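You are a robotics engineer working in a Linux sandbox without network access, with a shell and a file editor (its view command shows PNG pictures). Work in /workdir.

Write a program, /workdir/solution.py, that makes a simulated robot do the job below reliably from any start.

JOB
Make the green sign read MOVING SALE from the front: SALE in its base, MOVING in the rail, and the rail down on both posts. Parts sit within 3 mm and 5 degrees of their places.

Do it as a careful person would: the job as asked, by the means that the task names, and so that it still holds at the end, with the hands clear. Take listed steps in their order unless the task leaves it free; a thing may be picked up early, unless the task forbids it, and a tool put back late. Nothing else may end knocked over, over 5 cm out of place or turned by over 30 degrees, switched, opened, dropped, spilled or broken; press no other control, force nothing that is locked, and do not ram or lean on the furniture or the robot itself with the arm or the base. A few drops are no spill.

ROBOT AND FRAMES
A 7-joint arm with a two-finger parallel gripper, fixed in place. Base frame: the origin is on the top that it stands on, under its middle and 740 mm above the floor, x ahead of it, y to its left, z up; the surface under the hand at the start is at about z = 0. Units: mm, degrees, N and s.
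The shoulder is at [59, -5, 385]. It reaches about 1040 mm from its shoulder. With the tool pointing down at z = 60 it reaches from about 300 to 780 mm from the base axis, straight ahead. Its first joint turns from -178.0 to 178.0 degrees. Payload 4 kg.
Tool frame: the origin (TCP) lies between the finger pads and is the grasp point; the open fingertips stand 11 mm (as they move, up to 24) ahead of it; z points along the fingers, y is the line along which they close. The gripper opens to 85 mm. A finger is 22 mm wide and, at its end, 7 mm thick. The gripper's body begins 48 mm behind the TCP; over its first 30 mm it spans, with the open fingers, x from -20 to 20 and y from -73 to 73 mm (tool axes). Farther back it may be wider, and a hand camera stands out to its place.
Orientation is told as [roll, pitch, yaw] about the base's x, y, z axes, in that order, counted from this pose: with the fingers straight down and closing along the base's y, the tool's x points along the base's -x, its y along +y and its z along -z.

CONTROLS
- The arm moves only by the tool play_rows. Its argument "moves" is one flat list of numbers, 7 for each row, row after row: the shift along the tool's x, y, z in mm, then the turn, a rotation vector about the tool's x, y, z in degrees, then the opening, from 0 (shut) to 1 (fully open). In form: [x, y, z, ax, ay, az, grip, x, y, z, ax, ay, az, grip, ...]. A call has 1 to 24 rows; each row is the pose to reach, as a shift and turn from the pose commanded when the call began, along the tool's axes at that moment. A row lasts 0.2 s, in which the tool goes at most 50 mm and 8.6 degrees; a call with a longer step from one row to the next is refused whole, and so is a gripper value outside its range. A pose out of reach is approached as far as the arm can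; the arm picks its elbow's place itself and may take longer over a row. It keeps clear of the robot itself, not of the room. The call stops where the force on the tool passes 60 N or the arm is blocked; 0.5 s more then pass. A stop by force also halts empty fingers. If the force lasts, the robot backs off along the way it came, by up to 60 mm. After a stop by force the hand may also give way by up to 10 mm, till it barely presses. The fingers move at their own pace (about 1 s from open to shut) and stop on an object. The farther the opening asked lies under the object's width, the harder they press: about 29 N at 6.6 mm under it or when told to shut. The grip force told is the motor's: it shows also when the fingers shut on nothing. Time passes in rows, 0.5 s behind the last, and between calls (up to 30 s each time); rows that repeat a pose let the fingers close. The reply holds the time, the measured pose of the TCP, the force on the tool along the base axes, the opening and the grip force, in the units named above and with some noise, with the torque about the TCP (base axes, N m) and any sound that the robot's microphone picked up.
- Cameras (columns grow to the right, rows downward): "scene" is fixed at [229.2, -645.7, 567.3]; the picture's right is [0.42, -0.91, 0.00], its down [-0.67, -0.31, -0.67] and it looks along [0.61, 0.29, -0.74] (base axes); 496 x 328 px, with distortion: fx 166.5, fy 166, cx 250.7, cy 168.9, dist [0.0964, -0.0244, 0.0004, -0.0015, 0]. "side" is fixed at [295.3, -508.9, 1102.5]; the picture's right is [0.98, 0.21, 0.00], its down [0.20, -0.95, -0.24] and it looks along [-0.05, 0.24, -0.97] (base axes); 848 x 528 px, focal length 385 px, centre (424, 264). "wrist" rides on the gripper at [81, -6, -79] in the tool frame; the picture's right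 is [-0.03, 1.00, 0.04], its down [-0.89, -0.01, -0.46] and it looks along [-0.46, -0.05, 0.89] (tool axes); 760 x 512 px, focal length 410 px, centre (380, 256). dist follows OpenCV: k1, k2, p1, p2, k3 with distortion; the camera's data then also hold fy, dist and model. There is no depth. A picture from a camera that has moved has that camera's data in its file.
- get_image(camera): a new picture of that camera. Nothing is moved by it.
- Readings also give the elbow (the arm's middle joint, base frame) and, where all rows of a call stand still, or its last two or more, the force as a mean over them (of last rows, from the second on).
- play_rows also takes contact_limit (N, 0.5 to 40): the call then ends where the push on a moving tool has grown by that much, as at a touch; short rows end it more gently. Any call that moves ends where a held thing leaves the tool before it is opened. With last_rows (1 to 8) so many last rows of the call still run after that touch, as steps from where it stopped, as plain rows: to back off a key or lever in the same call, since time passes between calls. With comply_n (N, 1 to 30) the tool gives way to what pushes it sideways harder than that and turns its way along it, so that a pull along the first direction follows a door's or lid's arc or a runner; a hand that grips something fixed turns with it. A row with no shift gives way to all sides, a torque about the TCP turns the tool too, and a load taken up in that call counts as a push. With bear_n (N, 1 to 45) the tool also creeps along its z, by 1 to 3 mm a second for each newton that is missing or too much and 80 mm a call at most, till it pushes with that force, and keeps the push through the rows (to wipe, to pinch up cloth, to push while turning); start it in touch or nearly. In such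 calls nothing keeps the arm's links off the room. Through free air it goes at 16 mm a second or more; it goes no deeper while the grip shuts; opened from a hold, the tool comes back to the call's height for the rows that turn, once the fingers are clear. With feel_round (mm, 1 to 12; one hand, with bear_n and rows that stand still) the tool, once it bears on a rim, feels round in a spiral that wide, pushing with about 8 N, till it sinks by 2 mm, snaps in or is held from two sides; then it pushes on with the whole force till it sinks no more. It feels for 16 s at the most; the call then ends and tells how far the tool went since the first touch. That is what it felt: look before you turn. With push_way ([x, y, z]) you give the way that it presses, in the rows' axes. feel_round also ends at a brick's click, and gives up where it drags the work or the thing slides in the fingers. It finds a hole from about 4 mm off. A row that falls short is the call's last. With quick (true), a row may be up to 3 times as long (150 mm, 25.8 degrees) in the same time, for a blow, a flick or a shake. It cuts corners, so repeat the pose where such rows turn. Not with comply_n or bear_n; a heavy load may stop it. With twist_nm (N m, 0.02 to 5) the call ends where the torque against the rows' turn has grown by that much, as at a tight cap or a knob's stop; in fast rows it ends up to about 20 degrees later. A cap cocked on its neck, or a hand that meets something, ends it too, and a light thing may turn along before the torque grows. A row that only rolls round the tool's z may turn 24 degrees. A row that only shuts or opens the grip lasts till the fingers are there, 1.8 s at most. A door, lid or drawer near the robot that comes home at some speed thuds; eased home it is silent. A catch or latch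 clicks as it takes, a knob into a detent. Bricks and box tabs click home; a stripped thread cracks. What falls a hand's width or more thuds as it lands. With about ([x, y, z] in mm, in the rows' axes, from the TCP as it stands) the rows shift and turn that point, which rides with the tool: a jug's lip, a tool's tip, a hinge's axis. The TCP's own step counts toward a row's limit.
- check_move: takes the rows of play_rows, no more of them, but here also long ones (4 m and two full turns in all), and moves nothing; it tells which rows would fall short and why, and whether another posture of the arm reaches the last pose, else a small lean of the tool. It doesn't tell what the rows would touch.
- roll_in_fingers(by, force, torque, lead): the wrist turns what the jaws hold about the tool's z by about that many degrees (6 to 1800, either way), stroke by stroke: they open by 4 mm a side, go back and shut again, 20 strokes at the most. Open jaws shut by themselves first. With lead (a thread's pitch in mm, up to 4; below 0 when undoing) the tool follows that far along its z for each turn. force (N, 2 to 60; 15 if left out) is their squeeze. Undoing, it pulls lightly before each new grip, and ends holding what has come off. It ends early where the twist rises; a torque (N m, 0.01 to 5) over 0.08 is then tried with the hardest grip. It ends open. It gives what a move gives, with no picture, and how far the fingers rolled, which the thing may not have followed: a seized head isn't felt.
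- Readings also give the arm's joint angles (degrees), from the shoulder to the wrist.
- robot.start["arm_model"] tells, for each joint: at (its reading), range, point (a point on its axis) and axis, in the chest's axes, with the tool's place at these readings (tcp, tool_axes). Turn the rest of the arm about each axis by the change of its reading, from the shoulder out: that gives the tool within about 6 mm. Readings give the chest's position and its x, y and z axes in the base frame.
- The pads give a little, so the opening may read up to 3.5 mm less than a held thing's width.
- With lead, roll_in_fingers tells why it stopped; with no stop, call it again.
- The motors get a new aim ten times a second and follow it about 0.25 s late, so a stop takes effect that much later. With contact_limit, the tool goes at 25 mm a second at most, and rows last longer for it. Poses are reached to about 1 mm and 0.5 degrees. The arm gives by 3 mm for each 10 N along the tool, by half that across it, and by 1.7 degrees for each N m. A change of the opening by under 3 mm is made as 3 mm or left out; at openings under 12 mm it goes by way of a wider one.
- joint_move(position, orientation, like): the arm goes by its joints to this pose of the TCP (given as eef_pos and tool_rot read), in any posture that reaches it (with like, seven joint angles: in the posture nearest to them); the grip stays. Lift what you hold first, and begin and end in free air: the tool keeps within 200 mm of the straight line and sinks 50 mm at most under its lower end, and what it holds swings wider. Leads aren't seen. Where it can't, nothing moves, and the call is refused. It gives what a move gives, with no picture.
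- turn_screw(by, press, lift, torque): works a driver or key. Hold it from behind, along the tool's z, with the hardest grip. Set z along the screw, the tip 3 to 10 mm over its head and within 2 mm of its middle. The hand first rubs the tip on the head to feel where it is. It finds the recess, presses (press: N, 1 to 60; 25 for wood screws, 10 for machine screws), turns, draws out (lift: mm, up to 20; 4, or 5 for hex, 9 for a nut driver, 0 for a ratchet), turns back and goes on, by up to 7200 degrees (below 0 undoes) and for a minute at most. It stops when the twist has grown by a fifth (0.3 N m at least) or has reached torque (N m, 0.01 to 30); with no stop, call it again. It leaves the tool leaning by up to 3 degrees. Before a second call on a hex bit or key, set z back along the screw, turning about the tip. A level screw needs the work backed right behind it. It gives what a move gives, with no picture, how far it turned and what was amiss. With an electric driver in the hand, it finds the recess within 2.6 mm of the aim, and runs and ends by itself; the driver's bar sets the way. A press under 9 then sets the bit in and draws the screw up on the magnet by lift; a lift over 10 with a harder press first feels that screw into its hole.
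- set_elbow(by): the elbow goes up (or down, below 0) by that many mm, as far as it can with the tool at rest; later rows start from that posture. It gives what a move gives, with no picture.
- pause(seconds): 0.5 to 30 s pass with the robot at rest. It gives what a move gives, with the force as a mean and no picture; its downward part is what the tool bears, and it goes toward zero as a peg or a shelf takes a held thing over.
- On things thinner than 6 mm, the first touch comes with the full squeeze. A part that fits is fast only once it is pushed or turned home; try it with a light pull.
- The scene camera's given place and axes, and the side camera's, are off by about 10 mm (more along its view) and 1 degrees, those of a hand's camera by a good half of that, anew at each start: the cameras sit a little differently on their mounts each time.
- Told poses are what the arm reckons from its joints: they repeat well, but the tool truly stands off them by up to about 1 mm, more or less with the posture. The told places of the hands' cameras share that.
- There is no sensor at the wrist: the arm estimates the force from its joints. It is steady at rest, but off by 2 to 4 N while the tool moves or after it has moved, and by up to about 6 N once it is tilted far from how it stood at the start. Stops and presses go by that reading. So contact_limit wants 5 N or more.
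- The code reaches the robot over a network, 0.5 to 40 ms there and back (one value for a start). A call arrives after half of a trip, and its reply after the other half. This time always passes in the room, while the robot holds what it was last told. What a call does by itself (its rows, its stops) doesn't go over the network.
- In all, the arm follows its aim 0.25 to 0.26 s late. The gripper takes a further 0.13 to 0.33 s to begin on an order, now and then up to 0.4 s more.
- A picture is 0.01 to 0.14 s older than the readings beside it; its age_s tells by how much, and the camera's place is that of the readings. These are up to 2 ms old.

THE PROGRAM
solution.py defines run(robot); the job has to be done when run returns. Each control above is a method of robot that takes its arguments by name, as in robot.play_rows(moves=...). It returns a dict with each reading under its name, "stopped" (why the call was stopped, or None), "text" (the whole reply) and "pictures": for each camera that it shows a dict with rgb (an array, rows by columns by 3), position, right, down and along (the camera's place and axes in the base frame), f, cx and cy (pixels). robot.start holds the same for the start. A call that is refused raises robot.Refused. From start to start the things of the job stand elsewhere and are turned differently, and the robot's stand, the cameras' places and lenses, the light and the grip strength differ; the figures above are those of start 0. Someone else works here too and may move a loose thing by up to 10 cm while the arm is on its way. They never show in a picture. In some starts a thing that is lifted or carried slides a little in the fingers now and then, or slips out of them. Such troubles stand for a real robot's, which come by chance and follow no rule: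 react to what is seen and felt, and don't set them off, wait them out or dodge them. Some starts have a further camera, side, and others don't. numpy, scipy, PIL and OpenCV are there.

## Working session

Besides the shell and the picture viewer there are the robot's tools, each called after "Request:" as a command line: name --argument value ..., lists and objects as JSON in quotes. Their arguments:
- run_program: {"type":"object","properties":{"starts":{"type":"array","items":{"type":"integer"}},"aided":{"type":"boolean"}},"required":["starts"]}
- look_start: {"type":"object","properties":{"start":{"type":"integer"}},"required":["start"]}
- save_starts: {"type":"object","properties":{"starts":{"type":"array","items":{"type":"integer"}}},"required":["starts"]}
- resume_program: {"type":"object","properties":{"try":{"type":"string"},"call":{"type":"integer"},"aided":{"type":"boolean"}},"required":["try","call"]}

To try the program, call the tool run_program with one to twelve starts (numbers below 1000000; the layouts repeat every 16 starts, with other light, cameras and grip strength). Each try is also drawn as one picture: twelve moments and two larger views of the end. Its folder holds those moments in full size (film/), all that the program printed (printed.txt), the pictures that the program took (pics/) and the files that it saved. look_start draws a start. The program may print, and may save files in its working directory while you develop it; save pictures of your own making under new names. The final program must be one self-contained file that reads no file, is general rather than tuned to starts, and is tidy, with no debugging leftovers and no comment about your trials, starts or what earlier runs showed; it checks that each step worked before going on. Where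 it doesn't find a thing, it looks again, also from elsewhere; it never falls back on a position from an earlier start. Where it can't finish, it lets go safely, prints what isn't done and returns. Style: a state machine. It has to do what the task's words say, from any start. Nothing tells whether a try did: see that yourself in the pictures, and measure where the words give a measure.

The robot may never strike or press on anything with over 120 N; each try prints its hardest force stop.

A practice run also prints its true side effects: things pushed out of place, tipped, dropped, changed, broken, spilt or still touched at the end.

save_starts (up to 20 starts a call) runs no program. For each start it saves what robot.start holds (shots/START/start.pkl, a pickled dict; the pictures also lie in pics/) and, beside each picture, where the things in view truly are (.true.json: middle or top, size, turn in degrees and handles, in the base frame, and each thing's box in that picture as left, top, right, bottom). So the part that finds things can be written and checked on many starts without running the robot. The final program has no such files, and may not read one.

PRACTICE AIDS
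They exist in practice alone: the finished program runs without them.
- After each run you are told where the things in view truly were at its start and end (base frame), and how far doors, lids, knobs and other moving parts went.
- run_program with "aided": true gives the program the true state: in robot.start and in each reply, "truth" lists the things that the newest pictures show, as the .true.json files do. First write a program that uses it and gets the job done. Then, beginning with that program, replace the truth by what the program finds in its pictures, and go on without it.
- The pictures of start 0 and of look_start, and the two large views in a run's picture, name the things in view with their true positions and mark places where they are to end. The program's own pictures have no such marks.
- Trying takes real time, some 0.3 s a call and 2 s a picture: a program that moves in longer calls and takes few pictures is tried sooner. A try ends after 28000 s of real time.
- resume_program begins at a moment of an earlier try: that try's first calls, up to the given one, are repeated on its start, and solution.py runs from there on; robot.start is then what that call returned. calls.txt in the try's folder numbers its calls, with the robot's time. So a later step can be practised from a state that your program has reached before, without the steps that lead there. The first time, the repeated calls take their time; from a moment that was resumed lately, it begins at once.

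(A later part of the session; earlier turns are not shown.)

```bash
cd /workdir && cat src/a_head.py src/b_arm.py src/c_shapes.py
```

```text
"""Assemble the green sign so that it reads MOVING SALE from the front."""
import itertools
from collections import namedtuple
from enum import Enum
from functools import cached_property

import cv2
import numpy as np
from scipy.optimize import linear_sum_assignment
from scipy.spatial.transform import Rotation

# ---------------------------------------------------------------- poses
# A pose is a 4 x 4 matrix, in mm.

X, Y, Z = np.eye(3)


def shift(x=0.0, y=0.0, z=0.0):
    pose = np.eye(4)
    pose[:3, 3] = x, y, z
    return pose


def turn(rotvec):
    """The pose that turns by a rotation vector in degrees."""
    pose = np.eye(4)
    pose[:3, :3] = cv2.Rodrigues(np.radians(np.asarray(rotvec, float)))[0]
    return pose


def many_poses(shifts, rotvecs):
    poses = np.tile(np.eye(4), (len(shifts), 1, 1))
    poses[:, :3, 3], poses[:, :3, :3] = shifts, Rotation.from_rotvec(rotvecs, degrees=True).as_matrix()
    return poses


def turn_of(pose):
    return Rotation.from_matrix(pose[:3, :3]).as_rotvec(degrees=True)


def inv(pose):
    return np.linalg.inv(pose)


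def apply(pose, points):
    return np.asarray(points, float) @ pose[:3, :3].T + pose[:3, 3]


def flat_pose(x, y, z, yaw):
    return shift(x, y, z) @ turn(Z * yaw)


def heading(vector):
    return np.degrees(np.arctan2(vector[1], vector[0]))


def norm(vectors):
    return np.linalg.norm(vectors, axis=-1)


def unit(vectors):
    return vectors / np.maximum(norm(vectors), 1e-9)[..., None]


def angle_between(a, b):
    return np.degrees(np.arccos(np.clip(unit(a) @ unit(b), -1.0, 1.0)))


def difference(a, b):
    """How far two poses lie apart, in mm and in degrees."""
    return norm(a[:3, 3] - b[:3, 3]), norm(turn_of(inv(a) @ b))


def between(start, goal, count):
    """So many poses on the straight way from one pose to another, the goal included."""
    way = inv(start) @ goal
    return [start @ shift(*way[:3, 3] * part) @ turn(turn_of(way) * part) for part in np.arange(1, count + 1) / count]


def first(items):
    return items[0]


def grid(*axes):
    return np.array(list(itertools.product(*axes)), float)


DOWN = turn(Y * 180.0)
HALF_TURN = turn(Z * 180.0)


class Trouble(Exception):
    """A step did not go as it should."""


# ---------------------------------------------------------------- the arm

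FULL_GAP = 85.0
LEAST_SPAN = 265.0


class Arm:
    """Moves the tool to poses of the base frame and keeps the newest readings."""

    def __init__(self, robot):
        self.robot = robot
        self.reading = robot.start
        self.aim = self.pose
        self.opening = FULL_GAP
        model = robot.start["arm_model"]
        base, shoulder, elbow, wrist = np.array(model["point"])[[0, 1, 3, 5]]
        self.shoulder = np.array([base[0], base[1], shoulder[2]]) + robot.start["chest position"]
        self.upper, self.fore, self.hand = norm(np.array([elbow - shoulder, wrist - elbow, model["tcp"] - wrist]))

    @property
    def pose(self):
        pose = shift(*self.reading["eef_pos"])
        pose[:3, :3] = Rotation.from_euler("xyz", self.reading["tool_rot"], degrees=True).as_matrix()
        return pose @ DOWN

    @property
    def gap(self):
        return self.reading["finger_gap"]

    @property
    def force(self):
        return np.array(self.reading["force"])

    @property
    def spin(self):
        return self.last_joint(self.aim, self.reading["joint angles"][6])

    def polar(self, pose):
        """A tool pose as bearing and radius of the wrist, height of the tool, two leans and a spin."""
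        wrist = pose[:3, 3] - self.hand * pose[:3, 2] - self.shoulder
        bearing = heading(wrist)
        local = turn(-Z * bearing) @ pose
        lean = unit(np.cross(-Z, local[:3, 2])) * angle_between(-Z, local[:3, 2])
        spin = heading((turn(-lean) @ local)[:3, 0])
        return np.array([bearing, norm(wrist[:2]), pose[2, 3], lean[0], lean[1], spin])

    def from_polar(self, polar):
        """The tool pose for such values, drawn in or out to where the arm reaches."""
        bearing, radius, height, lean_x, lean_y, spin = polar
        pose = turn(Z * bearing) @ turn([lean_x, lean_y, 0.0]) @ turn(Z * (spin + 180.0)) @ DOWN
        rise = height - self.hand * pose[2, 2] - self.shoulder[2]
        spans = np.array([LEAST_SPAN, self.upper + self.fore - 14.0])
        radius = np.clip(radius, *np.sqrt(np.maximum(spans ** 2 - rise ** 2, 1.0)))
        pose[:3, 3] = self.shoulder + apply(turn(Z * bearing), X * radius) + self.hand * pose[:3, 2]
        pose[2, 3] = height
        return pose

    def joints(self, pose):
        """The joint angles for a pose with the elbow straight up, or None beyond the arm's length."""
        wrist = pose[:3, 3] - self.hand * pose[:3, 2] - self.shoulder
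        span = norm(wrist)
        if not self.upper - self.fore < span < self.upper + self.fore:
            return None
        elbow = np.arccos((span ** 2 - self.upper ** 2 - self.fore ** 2) / (2.0 * self.upper * self.fore))
        lift = np.arccos(wrist[2] / span) - np.arcsin(self.fore * np.sin(elbow) / span)
        bearing, lift, elbow = heading(wrist), np.degrees(lift), np.degrees(elbow)
        rest = turn(-Y * (lift + elbow)) @ turn(-Z * bearing) @ pose @ HALF_TURN
        bend = angle_between(rest[:3, 2], Z)
        return np.array([bearing, lift, 0.0, elbow, -heading(rest[:, 2]), bend, -heading([-rest[2, 0], rest[2, 1]])])

    def last_joint(self, pose, near=0.0):
        """The last joint's angle for a pose, counted within half a turn of another angle."""
        return near + (self.joints(self.from_polar(self.polar(pose)))[6] - near + 180.0) % 360.0 - 180.0

    def spun(self, pose, angle):
        """The pose, turned about the tool's z till the last joint stands at an angle."""
        return pose @ turn(Z * (self.last_joint(pose) - angle))

    def strain(self, pose):
        """Zero for a pose well within the joints' ranges, more near their ends, infinite beyond."""
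        joints = self.joints(pose)
        if joints is None:
            return np.inf
        bearing, _, _, elbow, roll, bend, spin = np.abs(joints)
        if bearing > 125.0 or not 15.0 < elbow < 142.0 or bend > 112.0 or spin > 174.0 or roll > 110.0:
            return np.inf
        excess = [(35.0 - elbow) / 15.0, (elbow - 125.0) / 10.0, (18.0 - bend) / 10.0, (spin - 150.0) / 20.0]
        return float(np.sum(np.maximum(excess, 0.0) ** 2))

    def strain_along(self, poses):
        """The mean strain of a short way; infinite if the last joint would have to pass its end."""
        strain = np.mean([self.strain(pose) for pose in poses])
        return strain if strain < np.inf and np.ptp([self.joints(pose)[6] for pose in poses]) < 120.0 else np.inf

    def play(self, poses, opening=None, **options):
        """Play one row for each pose. False if the arm was stopped on the way."""
        self.opening = self.opening if opening is None else opening
        for index in range(0, len(poses), 24):
            batch = poses[index:index + 24]
            steps = [inv(self.aim) @ pose for pose in batch]
            rows = [[*step[:3, 3], *turn_of(step), self.opening / FULL_GAP] for step in steps]
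            self.reading = self.robot.play_rows(moves=np.ravel(rows).tolist(), **options)
            self.aim = batch[-1]
            if self.reading["stopped"] or difference(self.aim, self.pose)[0] > 12.0:
                self.aim = self.pose
                return False
        return True

    def line(self, goal, step=40.0, settle=0, **options):
        """Go straight to a pose, by at most `step` mm a row. False if the arm was stopped on the way."""
        distance, angle = difference(self.aim, goal)
        count = int(max(distance / step, angle / min(8.0, step))) + 1
        return self.play(between(self.aim, goal, count) + [goal] * settle, **options)

    def arc(self, goal, count):
        """So many poses on the way round the first joint, the goal included; the last joint turns evenly."""
        polars = np.linspace(self.polar(self.aim), self.polar(goal), count + 1)
        spins = np.linspace(self.spin, self.last_joint(goal), count + 1)
        return [self.spun(self.from_polar(polar), spin) for polar, spin in zip(polars[1:], spins[1:])]

    def swing(self, goal):
        """Go round the first joint to a pose, with the elbow up. False if the arm was stopped on the way."""
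        bearing, spin = self.polar(goal)[0] - self.polar(self.aim)[0], self.last_joint(goal) - self.spin
        return all(map(self.hop, self.arc(goal, int(max(abs(bearing) / 60.0, abs(spin) / 120.0)) + 1)))

    def hop(self, goal):
        """One stretch of a swing: by the joints, or by rows where that is refused."""
        angles = Rotation.from_matrix((goal @ DOWN)[:3, :3]).as_euler("xyz", degrees=True)
        try:
            self.reading = self.robot.joint_move(position=goal[:3, 3].tolist(), orientation=angles.tolist(),
                                                 like=self.joints(goal).tolist())
        except self.robot.Refused:
            return all(map(self.line, self.arc(goal, 6)))
        self.aim = self.pose if self.reading["stopped"] else goal
        return not self.reading["stopped"]

    def set_fingers(self, opening):
        return self.play([self.aim] * 3, opening)


# ---------------------------------------------------------------- shapes
# Sizes at scale 1; all parts share one scale, which is measured. A part's origin is the middle of its
# underside, a tile's the middle of its shoulder. x runs along the part and the front faces -y.

BASE_SIZE = (430.0, 100.0, 30.0)
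RAIL_SIZE = (420.0, 34.0, 22.0)
TILE_SIZE = (50.0, 12.0, 62.0)
TENON_SIZE = (32.0, 12.0, 12.0)
RACK_CELL = (66.0, 56.0, 22.0)
SLOT_PITCH, SLOT_LENGTH, SLOT_WIDTH = 56.0, 33.6, 14.2
POST_X, POST_RADIUS, POST_SHOULDER, PIN_RADIUS, PIN_TOP = 190.0, 14.0, 104.0, 6.0, 139.0


class Shape:
    """Boxes that hide what lies behind them, and points along the edges that a camera can find."""

    def __init__(self, paint=None, size=None, slots=()):
        self.paint, self.size, self.slots = paint, size, slots
        self.boxes = np.zeros((0, 2, 3))
        self.edges = np.zeros(0, [("point", float, 3), ("along", float, 3), ("face", float, 3), ("flank", float, 3),
                                  ("depth", float), ("contrast", float), ("sharp", bool), ("outline", bool)])

    def add_edge(self, start, end, face, flank, spacing, depth=0.0, contrast=0.0, sharp=True, outline=False):
        """An edge between two faces, given by their normals. `contrast` is +1 if it gets lighter towards the flank."""
        start, end = np.array(start, float), np.array(end, float)
        count = max(3, int(norm(end - start) / spacing))
        rows = [(start + (end - start) * part, unit(end - start), face, flank, depth, contrast, sharp, outline)
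                for part in np.arange(1, count + 1) / (count + 1)]
        self.edges = np.append(self.edges, np.array(rows, self.edges.dtype))

    def add_box(self, size, x=0.0, y=0.0, z=0.0, spacing=None, standing=True):
        """A box with the middle of its underside at x, y, z. Of a standing box only the top edges are sharp."""
        half = np.array(size) / 2.0
        middle = np.array([x, y, z + half[2]])
        self.boxes = np.append(self.boxes, [[middle - half, middle + half]], axis=0)
        if spacing is None:
            return
        for face, flank in itertools.combinations([Z, X, -X, Y, -Y, -Z], 2):
            if face @ flank == 0:
                centre, reach = middle + (face + flank) * half, np.cross(face, flank) * half
                self.add_edge(centre - reach, centre + reach, face, flank, spacing, depth=abs(flank @ size),
                              sharp=face[2] > 0 or not standing, outline=True)

    def add_mouths(self):
        half = np.array([SLOT_LENGTH, SLOT_WIDTH, 0.0]) / 2.0
        for x, inward in itertools.product(self.slots, [X, -X, Y, -Y]):
            centre, reach = [x, 0.0, self.size[2]] - inward * half, np.cross(Z, inward) * half
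            self.add_edge(centre - reach, centre + reach, Z, inward, 4.0, contrast=-1.0)


def slot_row(count, pitch):
    return (np.arange(count) - (count - 1) / 2.0) * pitch


def base_shape():
    shape = Shape("green", BASE_SIZE, slot_row(4, SLOT_PITCH))
    shape.add_box(BASE_SIZE, spacing=7.0)
    shape.add_mouths()
    for x in (-POST_X, POST_X):
        shape.add_box((2 * POST_RADIUS, 2 * POST_RADIUS, POST_SHOULDER), x)
        shape.add_box((2 * PIN_RADIUS, 2 * PIN_RADIUS, PIN_TOP), x)
    return shape


def rail_shape():
    shape = Shape("green", RAIL_SIZE, slot_row(6, SLOT_PITCH))
    shape.add_box(RAIL_SIZE, spacing=6.0)
    shape.add_mouths()
    return shape


def rack_shape(count):
    shape = Shape("wood", (count * RACK_CELL[0], *RACK_CELL[1:]), slot_row(count, RACK_CELL[0]))
    shape.add_box(shape.size, spacing=5.0)
    return shape


def tile_shape():
    shape = Shape("ivory", TILE_SIZE)
    shape.add_box(TILE_SIZE, spacing=2.0, standing=False)
    shape.add_box(TENON_SIZE, z=-TENON_SIZE[2])
    return shape


def tile_middle(scale):
    return shift(z=TILE_SIZE[2] / 2.0 * scale)


def fingertip(gap):
    """How far the fingertips stand ahead of the TCP."""
    return np.interp(gap, [0.0, 12.0, 25.0, 35.0, 50.0, 65.0, 85.0], [24.3, 24.2, 23.5, 22.6, 20.4, 17.1, 11.0])


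def finger_shape(gap):
    """The two finger pads, in the tool frame."""
    shape, tip, length = Shape(), fingertip(gap), 37.4
    for side in (-1.0, 1.0):
        inner, seam, outer = side * (gap / 2.0 + np.array([0.1, 1.6, 6.7]))
        out = side * Y
        shape.add_edge((-11, inner, tip - 30), (-11, inner, tip - 4), -out, -X, 1.5, contrast=1.0)
        shape.add_edge((-7, inner, tip), (7, inner, tip), -out, Z, 1.5, contrast=1.0)
        shape.add_edge((11, seam, tip), (11, outer, tip), X, Z, 1.0, contrast=1.0)
        shape.add_edge((11, seam, tip - length), (11, outer, tip - length), X, -Z, 1.0, contrast=-1.0)
        shape.add_edge((11, seam, tip - length), (11, seam, tip - 2), X, -out, 2.0, contrast=-1.0)
        shape.add_edge((11, outer, tip - length), (11, outer, tip - 14), X, out, 2.0, contrast=-1.0)
    return shape


def hand_boxes(gap):
    """Boxes round the pads, the fingers, the gripper's body, the hand camera and the wrist, in the tool frame."""
    half, tip = gap / 2.0, fingertip(gap)
    one_side = [[(-11, half, tip - 38), (11, half + 8, tip)],
                [(-9, half + 7, tip - 38), (9, half + 17, tip - 8)],
                [(-14, half + 1, tip - 56), (14, half + 27, tip - 36)],
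                [(-20, half + 3, -85), (20, min(75, half + 52), tip - 52)]]
    other_side = [[(low[0], -high[1], low[2]), (high[0], -low[1], high[2])] for low, high in one_side]
    body = [[(-20, -40, -80), (20, 40, -48)], [(-42, -66, -150), (42, 66, -78)],
            [(-100, -48, -330), (48, 48, -150)], [(40, -28, -130), (112, 28, -66)]]
    return np.array(one_side + other_side + body, float)


class Body:
    """A shape at a pose. A holder lists the tile in each of its slots."""

    def __init__(self, shape, pose, scale=1.0):
        self.shape, self.pose, self.scale = shape, pose, scale
        self.tiles = [None] * len(shape.slots)

    def seat(self, slot):
        """The pose of a tile that stands in a slot and faces the front."""
        return self.pose @ shift(self.shape.slots[slot] * self.scale, 0.0, self.shape.size[2] * self.scale)

    def boxes(self):
        """The boxes of the body and of its tiles, in its own frame."""
        width, thick, height = TILE_SIZE
        tiles = [[(x - width / 2, -thick / 2 - 1, self.shape.size[2]), (x + width / 2, thick / 2 + 1, self.shape.size[2] + height)]
                 for x, tile in zip(self.shape.slots, self.tiles) if tile]
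        return np.concatenate([self.shape.boxes, np.reshape(tiles, (-1, 2, 3))]) * self.scale

    def edges(self):
        """The body's edge points, with those of its tiles where the slots are snug, as the sign's are."""
        edges = [self.shape.edges]
        for x, tile in zip(self.shape.slots, self.tiles):
            if tile and self.shape.paint == "green":
                edges.append(tile.shape.edges[::2].copy())
                edges[-1]["point"] += x, 0.0, self.shape.size[2]
                edges[-1]["outline"] = False
        return np.concatenate(edges)


def hidden(eye, points, pose, boxes):
    """Which points lie behind any of the boxes, seen from the eye."""
    back = inv(pose)
    eye = apply(back, eye)
    rays = apply(back, points) - eye
    rays = np.where(np.abs(rays) < 1e-9, 1e-9, rays)
    cuts = (boxes[None] - eye) / rays[:, None, None, :]
    enter, leave = cuts.min(axis=2).max(axis=2), cuts.max(axis=2).min(axis=2)
    return ((enter < leave) & (enter > 0.0) & (enter < 1.0 - 0.8 / norm(rays)[:, None])).any(axis=1)


def placed_boxes(solids):
    """Middles, axes and half sizes of the boxes in a list of (pose, boxes)."""
    middles = np.concatenate([apply(pose, boxes.mean(axis=1)) for pose, boxes in solids])
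    axes = np.concatenate([np.repeat(pose[None, :3, :3], len(boxes), axis=0) for pose, boxes in solids])
    halves = np.concatenate([(boxes[:, 1] - boxes[:, 0]) / 2.0 for _, boxes in solids])
    return middles, axes.transpose(0, 2, 1), halves


def lowest(solids):
    """The height of the lowest corner in a list of (pose, boxes)."""
    middles, axes, halves = placed_boxes(solids)
    return np.min(middles[:, 2] - (np.abs(axes[:, :, 2]) * halves).sum(axis=1))


def clearance(solids, others):
    """A lower bound of the distance between two lists of (pose, boxes); negative if they overlap."""
    (middle_a, axes_a, half_a), (middle_b, axes_b, half_b) = placed_boxes(solids), placed_boxes(others)
    a, b = np.indices((len(middle_a), len(middle_b))).reshape(2, -1)
    crossed = np.cross(axes_a[a][:, :, None], axes_b[b][:, None]).reshape(-1, 9, 3)
    ways = unit(np.concatenate([axes_a[a], axes_b[b], crossed + 1e-6], axis=1))
    apart = np.abs(ways @ (middle_b[b] - middle_a[a])[:, :, None])
    for axes, half in ((axes_a[a], half_a[a]), (axes_b[b], half_b[b])):
        apart -= np.abs(ways @ axes.transpose(0, 2, 1)) @ half[:, :, None]
    return apart.max(axis=1).min()
```

```bash
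cd /workdir && cat src/g_job.py
```

```text
# ---------------------------------------------------------------- handling parts

HOVER = 75.0
PALM = 48.0
MOST_LEAN = 61.0
FEEL_STEPS = [(0, 0), (0, 0), (2, 0), (-2, 0), (0, 1.6), (0, -1.6), (4, 0), (-4, 0),
              (2, 1.6), (-2, 1.6), (2, -1.6), (-2, -1.6)]

# How a tile can rest on a free spot, the most useful way first: upright, lying across the arm, upside down.
RESTS = [[turn(Z * yaw) for yaw in range(0, 360, 30)],
         [turn(X * tilt) @ turn(Z * roll) for tilt in (-90, 90) for roll in range(0, 360, 90)],
         [turn(Z * yaw) @ DOWN for yaw in (-90, 90)]]

# A tool pose in a part's frame, the part's width there, and how awkward it is.
Grasp = namedtuple("Grasp", "pose width cost")


def note(*a): pass  #dbg


def opening_for(width):
    return min(width + 15.0, FULL_GAP)


def backed(tool, distance):
    """The tool, drawn back as steeply upwards as it can go without moving across its fingers."""
    return shift(*distance * unit(Z - tool[2, 1] * tool[:3, 1])) @ tool


def on_fingertips(width, lean):
    """The leaning tool pose whose fingertips reach down to z = 0, with their middle over the origin."""
    return shift(z=11.0 * abs(np.sin(np.radians(lean)))) @ DOWN @ turn(Y * lean) @ shift(z=-fingertip(width))


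def top_grasps(scale, most_lean=45):
    """Grasps of a tile by its faces, from above, which leave room for its neighbours."""
    pivot = shift(z=TILE_SIZE[2] * scale - 12.0)
    return [Grasp(pivot @ turn(Z * side) @ DOWN @ turn(Y * lean) @ shift(z=-7.0), TILE_SIZE[1] * scale, (lean / 20.0) ** 2)
            for side, lean in grid([0, 180], np.arange(-most_lean, most_lean + 1, 5))]


def all_tile_grasps(scale):
    """Grasps of a tile from all round: by its faces, across its width, across its length and across its tenon."""
    (width, thick, height), (tenon_width, _, tenon) = np.multiply([TILE_SIZE, TENON_SIZE], scale)
    grasps = [Grasp(tile_middle(scale) @ turn(Z * side) @ turn(Y * lean) @ shift(z=-fingertip(thick) - short), thick, short / 6.0)
              for side, lean, short in grid([0, 180], np.arange(0, 360, 5), [0, 12])]
    middle = (height - tenon) / 2.0
    spans = [(shift(z=middle + off) @ turn(Y * 90.0), width, 3.0 + abs(off) / 12.0) for off in range(-20, 31, 10)]
    spans += [(shift(off, 0.0, middle), height + tenon, 5.0 + abs(off) / 12.0) for off in (-16, -8, 0, 8, 16)]
    spans += [(shift(z=-tenon - 2.0) @ turn(Y * 90.0), tenon_width, 7.0)]
    for place, across, cost in spans:
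        for face, side, lean, depth in grid([-90, 90], [0, 180], range(-85, 86, 10), [6.0, thick - 2.0, 20.0]):
            pose = place @ turn(X * face) @ turn(Z * side) @ shift(z=thick / 2.0 - depth) @ on_fingertips(across, lean)
            grasps.append(Grasp(pose, across, cost + (10.0 / depth) ** 2))
    return grasps


def bare_rail_grasps(scale):
    """Grasps of the empty rail at or near its middle."""
    width = RAIL_SIZE[1] * scale
    return [Grasp(shift(x, 0.0, 5.0) @ turn(Z * side) @ on_fingertips(width, lean), width, (lean / 20.0) ** 2 + (x / 30.0) ** 2)
            for side, lean, x in grid([0, 180], np.arange(-45, 46, 5), np.arange(-90, 91, 30))]


def full_rail_grasps(scale):
    """Grasps of the filled rail's middle: the fingers straddle the tiles, and the palm is just over them."""
    height = (RAIL_SIZE[2] + TILE_SIZE[2]) * scale + 1.0 - PALM
    return [Grasp(shift(z=height) @ turn(Z * side) @ DOWN, RAIL_SIZE[1] * scale, 0.0) for side in (0, 180)]


class Handling(Workplace):
    """Picking parts up and putting them down."""

    def __init__(self, robot):
        super().__init__(robot)
        self.grasp = self.origin = None

    def best_grasp(self, grasps, poses, obstacles):
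        """The easiest grasp that is within reach and free at all these poses of the part, or None."""
        best, least = None, np.inf
        fingers = np.reshape([grasp.pose[:3, 2] for grasp in grasps], (-1, 3))
        leans = np.degrees(np.arccos(np.clip(-fingers @ np.array(poses)[:, 2, :3].T, -1.0, 1.0))).max(axis=1)
        options = [(grasp.cost + (lean / 30.0) ** 2, grasp) for grasp, lean in zip(grasps, leans) if lean < MOST_LEAN]
        for cost, grasp in sorted(options, key=first):
            if cost > least:
                break
            ways = [[backed(pose @ grasp.pose, distance) for distance in (0.0, 25.0, HOVER)] for pose in poses]
            cost += sum(map(self.arm.strain_along, ways))
            if cost < least:
                hand = hand_boxes(opening_for(grasp.width))
                room = min(clearance([(tool, hand) for tool in way], obstacles) for way in ways)
                cost += max(0.0, 8.0 - room) / 4.0
                shut = [(pose @ grasp.pose, hand_boxes(grasp.width + 4.0)) for pose in poses]
                if cost < least and room > 0.5 and clearance(shut, obstacles) > 0.5:
                    best, least = grasp._replace(cost=cost), cost
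        return best

    def plan_parking(self, tile, grasps, seat):
        """One of the grasps, and a place on the table from which the tile can be taken on towards its seat."""
        obstacles, spots = self.obstacles(tile), self.free_spots(tile)[:36:3]
        for rank, rests in enumerate(RESTS):
            next_grasps = all_tile_grasps(self.scale) if rank else top_grasps(self.scale)
            for spot in spots:
                goals = [self.resting(tile, spot @ rest) for rest in RESTS[rank - 1]] if rank else [seat]
                plans = []
                for place in (self.resting(tile, spot @ rest) for rest in rests):
                    grasp = self.best_grasp(grasps, [place], obstacles)
                    onward = [self.best_grasp(next_grasps, [place, goal], obstacles) for goal in goals if grasp]
                    plans += [(grasp.cost + step.cost, grasp, place) for step in onward if step]
                if plans:
                    return min(plans, key=first)[1:]
        raise Trouble(f"the letter {tile.letter} is out of reach")

    def holds(self):
        return self.arm.opening == 0.0 and abs(self.arm.gap - self.grasp.width) < 4.0

    def pick(self, part, grasp):
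        """Go down to a part from over it, shut the fingers, see how it sits in them and lift it a little."""
        arm, self.grasp, self.origin = self.arm, grasp, part.pose
        arm.set_fingers(opening_for(grasp.width))
        self.move(backed(part.pose @ grasp.pose, 38.0))
        self.move(part.pose @ grasp.pose, step=5.0, contact_limit=9.0)
        arm.set_fingers(0.0)
        if not self.holds():
            raise Trouble("the fingers missed the part")
        view = self.look()
        q = fit(part, [view], self.bodies(), IN_FINGERS, edges=(10, 6, 4, 3), margin=0.0)
        self.load, self.grip = part, inv(view.tool) @ part.pose
        note('  picked %.2f' % q, (inv(self.origin) @ part.pose)[:3, 3], turn_of(inv(self.origin) @ part.pose), 'y', round(self.grip[1, 3], 2), self.arm.gap)  #dbg
        self.move(shift(z=15.0) @ arm.aim, step=5.0)

    def measure_load(self, view):
        """Find out whether the load has slid or turned in the fingers, and by how much."""
        self.load.pose = shift(z=-12.0) @ view.tool @ self.grip
        edges = Trace(view, self.load, (), False, 0.0).edges
        self.load.pose = view.tool @ self.grip
        across = np.abs(edges["along"] @ self.grip[1, :3]) > 0.7
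        if across.all() or not across.any():
            return
        weights = 15.0 / np.where(across, across.sum(), (~across).sum())
        down, pads = view.tool[2, :3] * [-1.0, 0.0, -1.0], shift(z=fingertip(view.gap) - 12.0)
        steps = grid(np.arange(-14.0, 26.0, 0.5), np.arange(-3.0, 3.1, 0.5), np.arange(-9.0, 9.1, 0.75))
        grips = pads @ many_poses(steps[:, :2] @ [down, np.cross(Y, down)], steps[:, 2:] * Y) @ inv(pads) @ self.grip
        distance = np.median(norm(apply(self.load.pose, edges["point"] * self.scale) - view.pose[:3, 3]))
        support, seen = view.edge_support(edges, self.scale, view.tool @ grips, blurred(view.edge_field, 0.4 * view.focal / distance))
        scores = np.where(seen, support, 0.5) @ weights - np.abs(steps) @ [0.06, 0.5, 0.2] - 3.0 * steps.any(axis=1)
        self.grip = grips[np.argmax(scores)]
        self.load.pose = view.tool @ self.grip
        note('  load', steps[np.argmax(scores)], self.arm.gap)  #dbg

    def carry_over(self, place):
        """Take the load over a place; the view from there."""
        self.travel(shift(z=HOVER) @ place @ inv(self.grip))
        view = self.look()
        self.measure_load(view)
        return view

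    def lower_into(self, place, depth):
        """Lower the load to its place, which it enters by `depth`; where it lands on a rim, try beside that."""
        arm = self.arm
        for x, y in FEEL_STEPS:
            home = place @ shift(x, y) @ inv(self.grip)
            self.move(shift(z=depth + 6.0) @ home, step=20.0, settle=1)
            arm.line(shift(z=-2.5) @ home, step=2.5, contact_limit=16.0)
            note('  lower', x, y, (inv(place) @ arm.pose @ self.grip)[:3, 3], place[:3, :3].T @ arm.force, bool(arm.reading['stopped']))  #dbg
            if not self.holds():
                raise Trouble("the part has left the fingers")
            if (arm.pose @ self.grip)[2, 3] - place[2, 3] < depth / 2.0:
                return
            if self.load is not self.rail:
                self.move(shift(z=HOVER) @ home, step=15.0)
                self.measure_load(self.look())
        raise Trouble("the part does not go in")

    def set_down(self, place):
        """Lower the load over a place till the table bears it, and let go."""
        home = place @ inv(self.grip)
        self.move(shift(z=min(30.0, (self.arm.aim - home)[2, 3])) @ home, step=20.0, settle=1)
        self.arm.line(shift(z=-10.0) @ home, step=2.5, contact_limit=9.0)
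        note('  set down', (self.arm.pose - home)[:3, 3], self.arm.force, bool(self.arm.reading['stopped']))  #dbg
        self.let_go()

    def let_go(self):
        """Open the fingers and back off."""
        arm = self.arm
        if self.load:
            self.load.pose, self.load = arm.pose @ self.grip, None
        arm.set_fingers(arm.opening or opening_for(max(arm.gap, self.grasp.width)))
        self.move(arm.from_polar(arm.polar(backed(arm.aim, HOVER))), step=25.0)
        arm.set_fingers(FULL_GAP)

    def rail_way(self, rail, start, goal, grasp, height):
        """Tool poses that lift a rail to a height and take it over the goal, or None if that way is not free."""
        ends = [start] + [shift(z=height - pose[2, 3]) @ pose for pose in (start, goal)]
        obstacles = self.obstacles(self.rail)[1:]

        def room(pose):
            return clearance([(pose, rail.boxes()), (pose @ grasp.pose, hand_boxes(grasp.width))], obstacles)

        margin = min(6.0, room(start) - 1.0)
        for pose in between(*ends[:2], 6) + between(*ends[1:], 12):
            if self.arm.strain(pose @ grasp.pose) == np.inf or room(pose) < margin:
                return None
        return [pose @ grasp.pose for pose in ends[1:]]


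# ---------------------------------------------------------------- the job

State = Enum("State", "SURVEY FIND_FRONT READ_LETTERS CHOOSE FIND_TILE FETCH_TILE PARK_TILE SEAT_TILE "
                      "SHIFT_RAIL FETCH_RAIL SEAT_RAIL INSPECT RECOVER GIVE_UP DONE")
MOST_DETOURS = 24
MOST_DETOURS = 12  #dbg


class Job(Handling):
    """The state machine. Each state has a method of its name that returns the next state."""

    def __init__(self, robot):
        super().__init__(robot)
        self.views, self.detours = [], 0
        self.tile = self.place = None

    def run(self):
        state = State.SURVEY
        while state is not State.DONE:
            if state in (State.RECOVER, State.PARK_TILE, State.SHIFT_RAIL):
                self.detours += 1
                state = state if self.detours <= MOST_DETOURS else State.GIVE_UP
            note(state.name, self.arm.reading['time_s'])  #dbg
            try:
                state = getattr(self, state.name.lower())()
            except (Trouble, self.arm.robot.Refused) as trouble:
                print(f"{state.name}: {trouble}")
                note('TROUBLE', trouble)  #dbg
                state = State.DONE if state is State.GIVE_UP else State.RECOVER

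    def survey(self):
        """Find the base, the rail and the racks, and calibrate the camera on them."""
        self.views, self.racks, self.tiles = self.overview(self.detours), [], []
        find_white(self.views)
        find_fingers(self.views)
        sign = self.find_sign(self.views)
        if not calibrate(self.views, sign, [self.stand, *sign]) > 0.6:
            raise Trouble("the sign's base and rail were not found")
        self.base, self.rail = sign
        self.scale, self.table = self.base.scale, self.base.pose[2, 3]
        self.racks = self.find_racks(self.views)
        return State.FIND_FRONT

    def find_front(self):
        """The front is the long side of the base that bears print."""
        stations = [(0, -150, 260), (0, -120, 250), (60, -120, 250), (-60, -120, 250), (0, -100, 240)]
        views = [self.look_at(apply(side, grid([-70, 0, 70], [-50], [15])), apply(side, stations))
                 for side in (self.base.pose, self.base.pose @ HALF_TURN)]
        q = calibrate(self.views + [view for view in views if view], self.holders(), self.bodies())
        self.scale, self.table = self.base.scale, self.base.pose[2, 3]
        sides = [self.base.pose, self.base.pose @ HALF_TURN]
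        shares = np.nan_to_num([printed_share(view, side, self.scale, self.bodies()) if view else np.nan
                                for view, side in zip(views, sides)], nan=0.2)
        note('front', q, shares, self.scale, self.table, self.eye.mount[:3, 3], self.views[0].focal)  #dbg
        if abs(shares[0] - shares[1]) < 0.1:
            raise Trouble("the sign's front was not made out")
        self.base.pose = sides[int(np.argmax(shares))]
        if self.rail.pose[:3, 0] @ self.base.pose[:3, 0] < 0:
            self.rail.pose = self.rail.pose @ HALF_TURN
        return State.READ_LETTERS

    def read_faces(self, holder, backwards):
        """Look at a holder from its front or back; for each tile with a letter there, its likeness to LETTERS."""
        side, half = holder.pose @ turn(Z * 180.0 * backwards), holder.shape.slots[-1] + 23.0
        stations = np.array([(0, -115, 225), (0, -85, 220), (70, -100, 220), (-70, -100, 220), (130, -80, 200),
                             (-130, -80, 200), (0, -150, 300), (0, -110, 300)]) * max(1.0, half / 140.0)
        corners = grid(np.linspace(-half, half, 7), [-6], holder.shape.size[2] + np.array([3, 58]))
        view = self.look_at(apply(side, corners), apply(side, stations))
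        if view is None:
            return {}
        self.confirm(holder, view)
        scores = {}
        for tile in filter(None, holder.tiles):
            ink, seen = face_ink(view, holder.seat(tile.slot) @ turn(Z * 180.0 * backwards), self.scale, self.bodies())
            if seen.mean() > 0.8 and ink.mean() > 0.04 and likeness(ink).max() > 0.7:
                scores[tile] = likeness(ink)
        note('  read', [(LETTERS[s.argmax()], round(float(s.max()), 2)) for s in scores.values()])  #dbg
        return scores

    def read_letters(self):
        """Find each tile's letter and the way that it faces. A last one that cannot be read has the letter left over."""
        tiles, scores = [tile for rack in self.racks for tile in rack.tiles], {}
        for toward in (1.0, -1.0):
            for rack in sorted(self.racks, key=lambda rack: toward * heading(rack.pose[:3, 3])):
                if not all(tile in scores for tile in rack.tiles):
                    backwards = toward * rack.pose[:3, 1] @ self.base.pose[:3, 1] > 0
                    for tile, score in self.read_faces(rack, backwards).items():
                        scores[tile], tile.backwards = score, backwards
        if len(scores) < len(tiles) - 1:
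            raise Trouble("the letters could not be read")
        rows = [scores.get(tile, np.zeros(len(LETTERS))) for tile in tiles]
        for tile, column in zip(tiles, linear_sum_assignment(rows, maximize=True)[1]):
            tile.letter, tile.scale = LETTERS[column], self.scale
            if tile not in scores:
                tile.go_astray()
        self.tiles = sorted(tiles, key=lambda tile: LETTERS.index(tile.letter))
        return State.CHOOSE

    def home_of(self, tile):
        """The holder and the slot where a tile belongs."""
        holder, word = (self.base, BASE_WORD) if tile.letter in BASE_WORD else (self.rail, RAIL_WORD)
        return holder, word.index(tile.letter)

    def seat_of(self, tile):
        holder, slot = self.home_of(tile)
        return holder.seat(slot)

    def open_tiles(self):
        return [tile for tile in self.tiles if tile.backwards or (tile.holder, tile.slot) != self.home_of(tile)]

    def rail_is_up(self):
        return difference(self.rail.pose, self.rail_place())[0] < 3.0

    def plan_rail_lift(self, pose):
        """Grasp and way that take the filled rail from a pose to over the posts, or None."""
        full = Body(self.rail.shape, pose, self.scale)
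        full.tiles = self.tiles[len(BASE_WORD):]
        grasp = self.best_grasp(full_rail_grasps(self.scale), [pose, self.rail_place()], self.obstacles(self.rail))
        way = grasp and self.rail_way(full, pose, self.rail_place(), grasp, self.table + PIN_TOP * self.scale + 25.0)
        return way and (grasp, way)

    def suits_filling(self, pose):
        """Whether the rail, lying at a pose, can take all its tiles and then be lifted onto the posts."""
        seats = map(Body(self.rail.shape, pose, self.scale).seat, range(len(RAIL_WORD)))
        grasps, obstacles = top_grasps(self.scale, 20), self.obstacles(self.rail)
        return self.plan_rail_lift(pose) and all(self.best_grasp(grasps, [seat], obstacles) for seat in seats)

    def choose(self):
        """The next step: SALE into the base, MOVING into the rail, the rail onto the posts."""
        if not self.open_tiles():
            return State.INSPECT
        tile = self.tile = max(self.open_tiles(), key=lambda tile: tile.astray)
        if tile.astray:
            return State.FIND_TILE
        if tile.letter in RAIL_WORD:
            begun = any(self.rail.tiles) or not tile.holder
            reachable = self.best_grasp(top_grasps(self.scale), [self.seat_of(tile)], self.obstacles(tile))
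            if not (reachable if begun else self.suits_filling(self.rail.pose)):
                return State.SHIFT_RAIL
        return State.FETCH_TILE

    def find_tile(self):
        self.locate(self.tile)
        return State.CHOOSE

    def fetch_tile(self):
        """Pick the tile up: for its seat if it stands upright and one grasp serves, else to be parked on the table."""
        tile, seat, obstacles = self.tile, self.seat_of(self.tile), self.obstacles(self.tile)
        grasp = tile.pose[2, 2] > 0.99 and self.best_grasp(top_grasps(self.scale), [tile.pose, seat], obstacles)
        onward = State.SEAT_TILE if grasp else State.PARK_TILE
        if not grasp:
            grasps = [self.best_grasp([grasp], [tile.pose], self.obstacles()) for grasp in all_tile_grasps(self.scale)]
            grasp, self.place = self.plan_parking(tile, list(filter(None, grasps)), seat)
            note('PARK', self.place[:3, 3], self.place[2, :3], self.arm.joints(self.place @ grasp.pose))  #dbg
        note('TILE', tile.letter, grasp.width, grasp.cost, self.arm.joints(tile.pose @ grasp.pose), 'lean', angle_between((tile.pose @ grasp.pose)[:3, 2], -Z))  #dbg
        self.travel(backed(tile.pose @ grasp.pose, HOVER))
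        if tile.holder:
            self.confirm(tile.holder)
        tile.go_astray()
        self.pick(tile, grasp)
        self.move(backed(self.origin @ grasp.pose, HOVER), step=25.0)
        return onward

    def park_tile(self):
        self.carry_over(self.place)
        self.set_down(self.place)
        return State.FIND_TILE

    def seat_tile(self):
        holder, slot = self.home_of(self.tile)
        self.confirm(holder, self.carry_over(holder.seat(slot)))
        self.lower_into(holder.seat(slot), TENON_SIZE[2] * self.scale)
        self.let_go()
        self.tile.put(holder, slot)
        self.check_seated(self.tile, self.look())
        return State.CHOOSE

    def check_seated(self, tile, view):
        """A tile whose edges are not seen in its seat has to be looked for."""
        self.confirm(tile.holder, view)
        note('  seated', agreement([Trace(view, tile, (), False).find_edges(4)], 3.0))  #dbg
        if agreement([Trace(view, tile, (), False).find_edges(4)], 3.0) < 0.5:
            tile.go_astray()

    def plan_rail_shift(self):
        """The nearest spot where the rail can be filled, with the grasp and the way there."""
        rail, toward_base = self.rail, turn_of(inv(self.rail.pose) @ self.base.pose)[2]
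        grasps = full_rail_grasps(self.scale) if any(rail.tiles) else bare_rail_grasps(self.scale)
        steps = sorted(grid(*[np.arange(-300, 301, 20)] * 2, [0.0, toward_base, -12.0, 12.0]), key=norm)
        for lift, (x, y, yaw) in itertools.product((15.0, PIN_TOP + 25.0), steps):
            spot = self.resting(rail, rail.pose @ flat_pose(x, y, 0.0, yaw))
            if (self.over_table(apply(spot, rail.boxes()[0]))
                    and clearance([(spot, rail.boxes())], self.obstacles(rail)[1:]) > 15.0
                    and all(self.suits_filling(spot @ shift(y=off)) for off in (-8.0, 8.0))):
                grasp = self.best_grasp(grasps, [rail.pose, spot], self.obstacles(rail))
                way = grasp and self.rail_way(rail, rail.pose, spot, grasp, self.table + lift)
                if way:
                    note('SHIFT', x, y, yaw, grasp.cost, lift)  #dbg
                    return spot, grasp, way
        raise Trouble("there is no room to fill the rail")

    def pick_rail(self, grasp):
        self.travel(backed(self.rail.pose @ grasp.pose, HOVER))
        self.confirm(self.rail)
        self.pick(self.rail, grasp)

    def shift_rail(self):
        """Lay the rail where the arm can fill it and lift it."""
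        spot, grasp, way = self.plan_rail_shift()
        self.pick_rail(grasp)
        for pose in way:
            self.move(pose, step=15.0)
        self.set_down(spot)
        self.rail.pose = spot
        self.confirm(self.rail)
        return State.CHOOSE

    def fetch_rail(self):
        """Lift the filled rail and take it over the posts, with a last look at the base before the rail hides it."""
        plan = self.plan_rail_lift(self.rail.pose)
        if not plan:
            return State.SHIFT_RAIL
        grasp, (lifted, over) = plan
        beside = min(between(lifted, over, 20), key=lambda tool: abs(abs((inv(over) @ tool)[1, 3]) - 80.0))
        self.pick_rail(grasp)
        self.move(lifted, step=30.0)
        if abs((inv(over) @ beside)[1, 3]) > 50.0:
            self.move(beside, step=20.0, settle=1)
            self.confirm(self.base)
        self.move(over, step=20.0)
        return State.SEAT_RAIL

    def seat_rail(self):
        self.lower_into(self.rail_place(), (PIN_TOP - POST_SHOULDER) * self.scale + 12.0)
        self.let_go()
        self.rail.pose = self.rail_place()
        return State.INSPECT

    def inspect(self):
        """Read both words from the front, and look closely at any letter that does not show as it should."""
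        for holder in (self.base, self.rail):
            scores = self.read_faces(holder, False)
            for tile in list(holder.tiles):
                if tile not in scores or LETTERS[scores[tile].argmax()] != tile.letter:
                    tile.go_astray()
                    self.locate(tile)
        if self.open_tiles():
            return State.CHOOSE
        if not self.rail_is_up():
            return State.FETCH_RAIL
        self.rise()
        print("The sign reads MOVING SALE.")
        return State.DONE

    def recover(self):
        """Free the hand or keep a tile that it holds, and see anew where everything stands."""
        arm, part = self.arm, self.load
        if part and not self.holds():
            part.pose, self.load = self.resting(part, arm.pose @ self.grip), None
        elif part and part is self.rail:
            self.move(shift(z=15.0) @ arm.aim, step=10.0)
            self.move(shift(z=(arm.aim @ self.grip - self.origin)[2, 3]) @ self.origin @ inv(self.grip), step=15.0)
            self.set_down(self.origin)
        if self.load not in self.tiles and arm.opening < FULL_GAP:
            self.let_go()
        if not self.tiles:
            return State.SURVEY
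        self.rise()
        views = self.overview(self.detours)
        for holder in self.holders():
            self.relocate(holder, views)
        if self.load:
            grasp = self.grasp._replace(pose=inv(self.grip))
            _, self.place = self.plan_parking(part, [grasp], self.seat_of(part))
            return State.PARK_TILE
        return State.CHOOSE

    def give_up(self):
        """Say what is left to do, set any load down on what is under it, and back off."""
        left = [f"letter {tile.letter}" for tile in self.open_tiles()] if self.tiles else ["all letters"]
        left += [] if self.rail and self.rail_is_up() else ["the rail on the posts"]
        print("Not done:", ", ".join(left) or "the last check")
        if self.load and self.holds():
            self.arm.line(shift(z=self.table - self.arm.aim[2, 3]) @ self.arm.aim, step=5.0, contact_limit=12.0)
        self.let_go()
        self.rise()
        return State.DONE


def run(robot):
    Job(robot).run()
```

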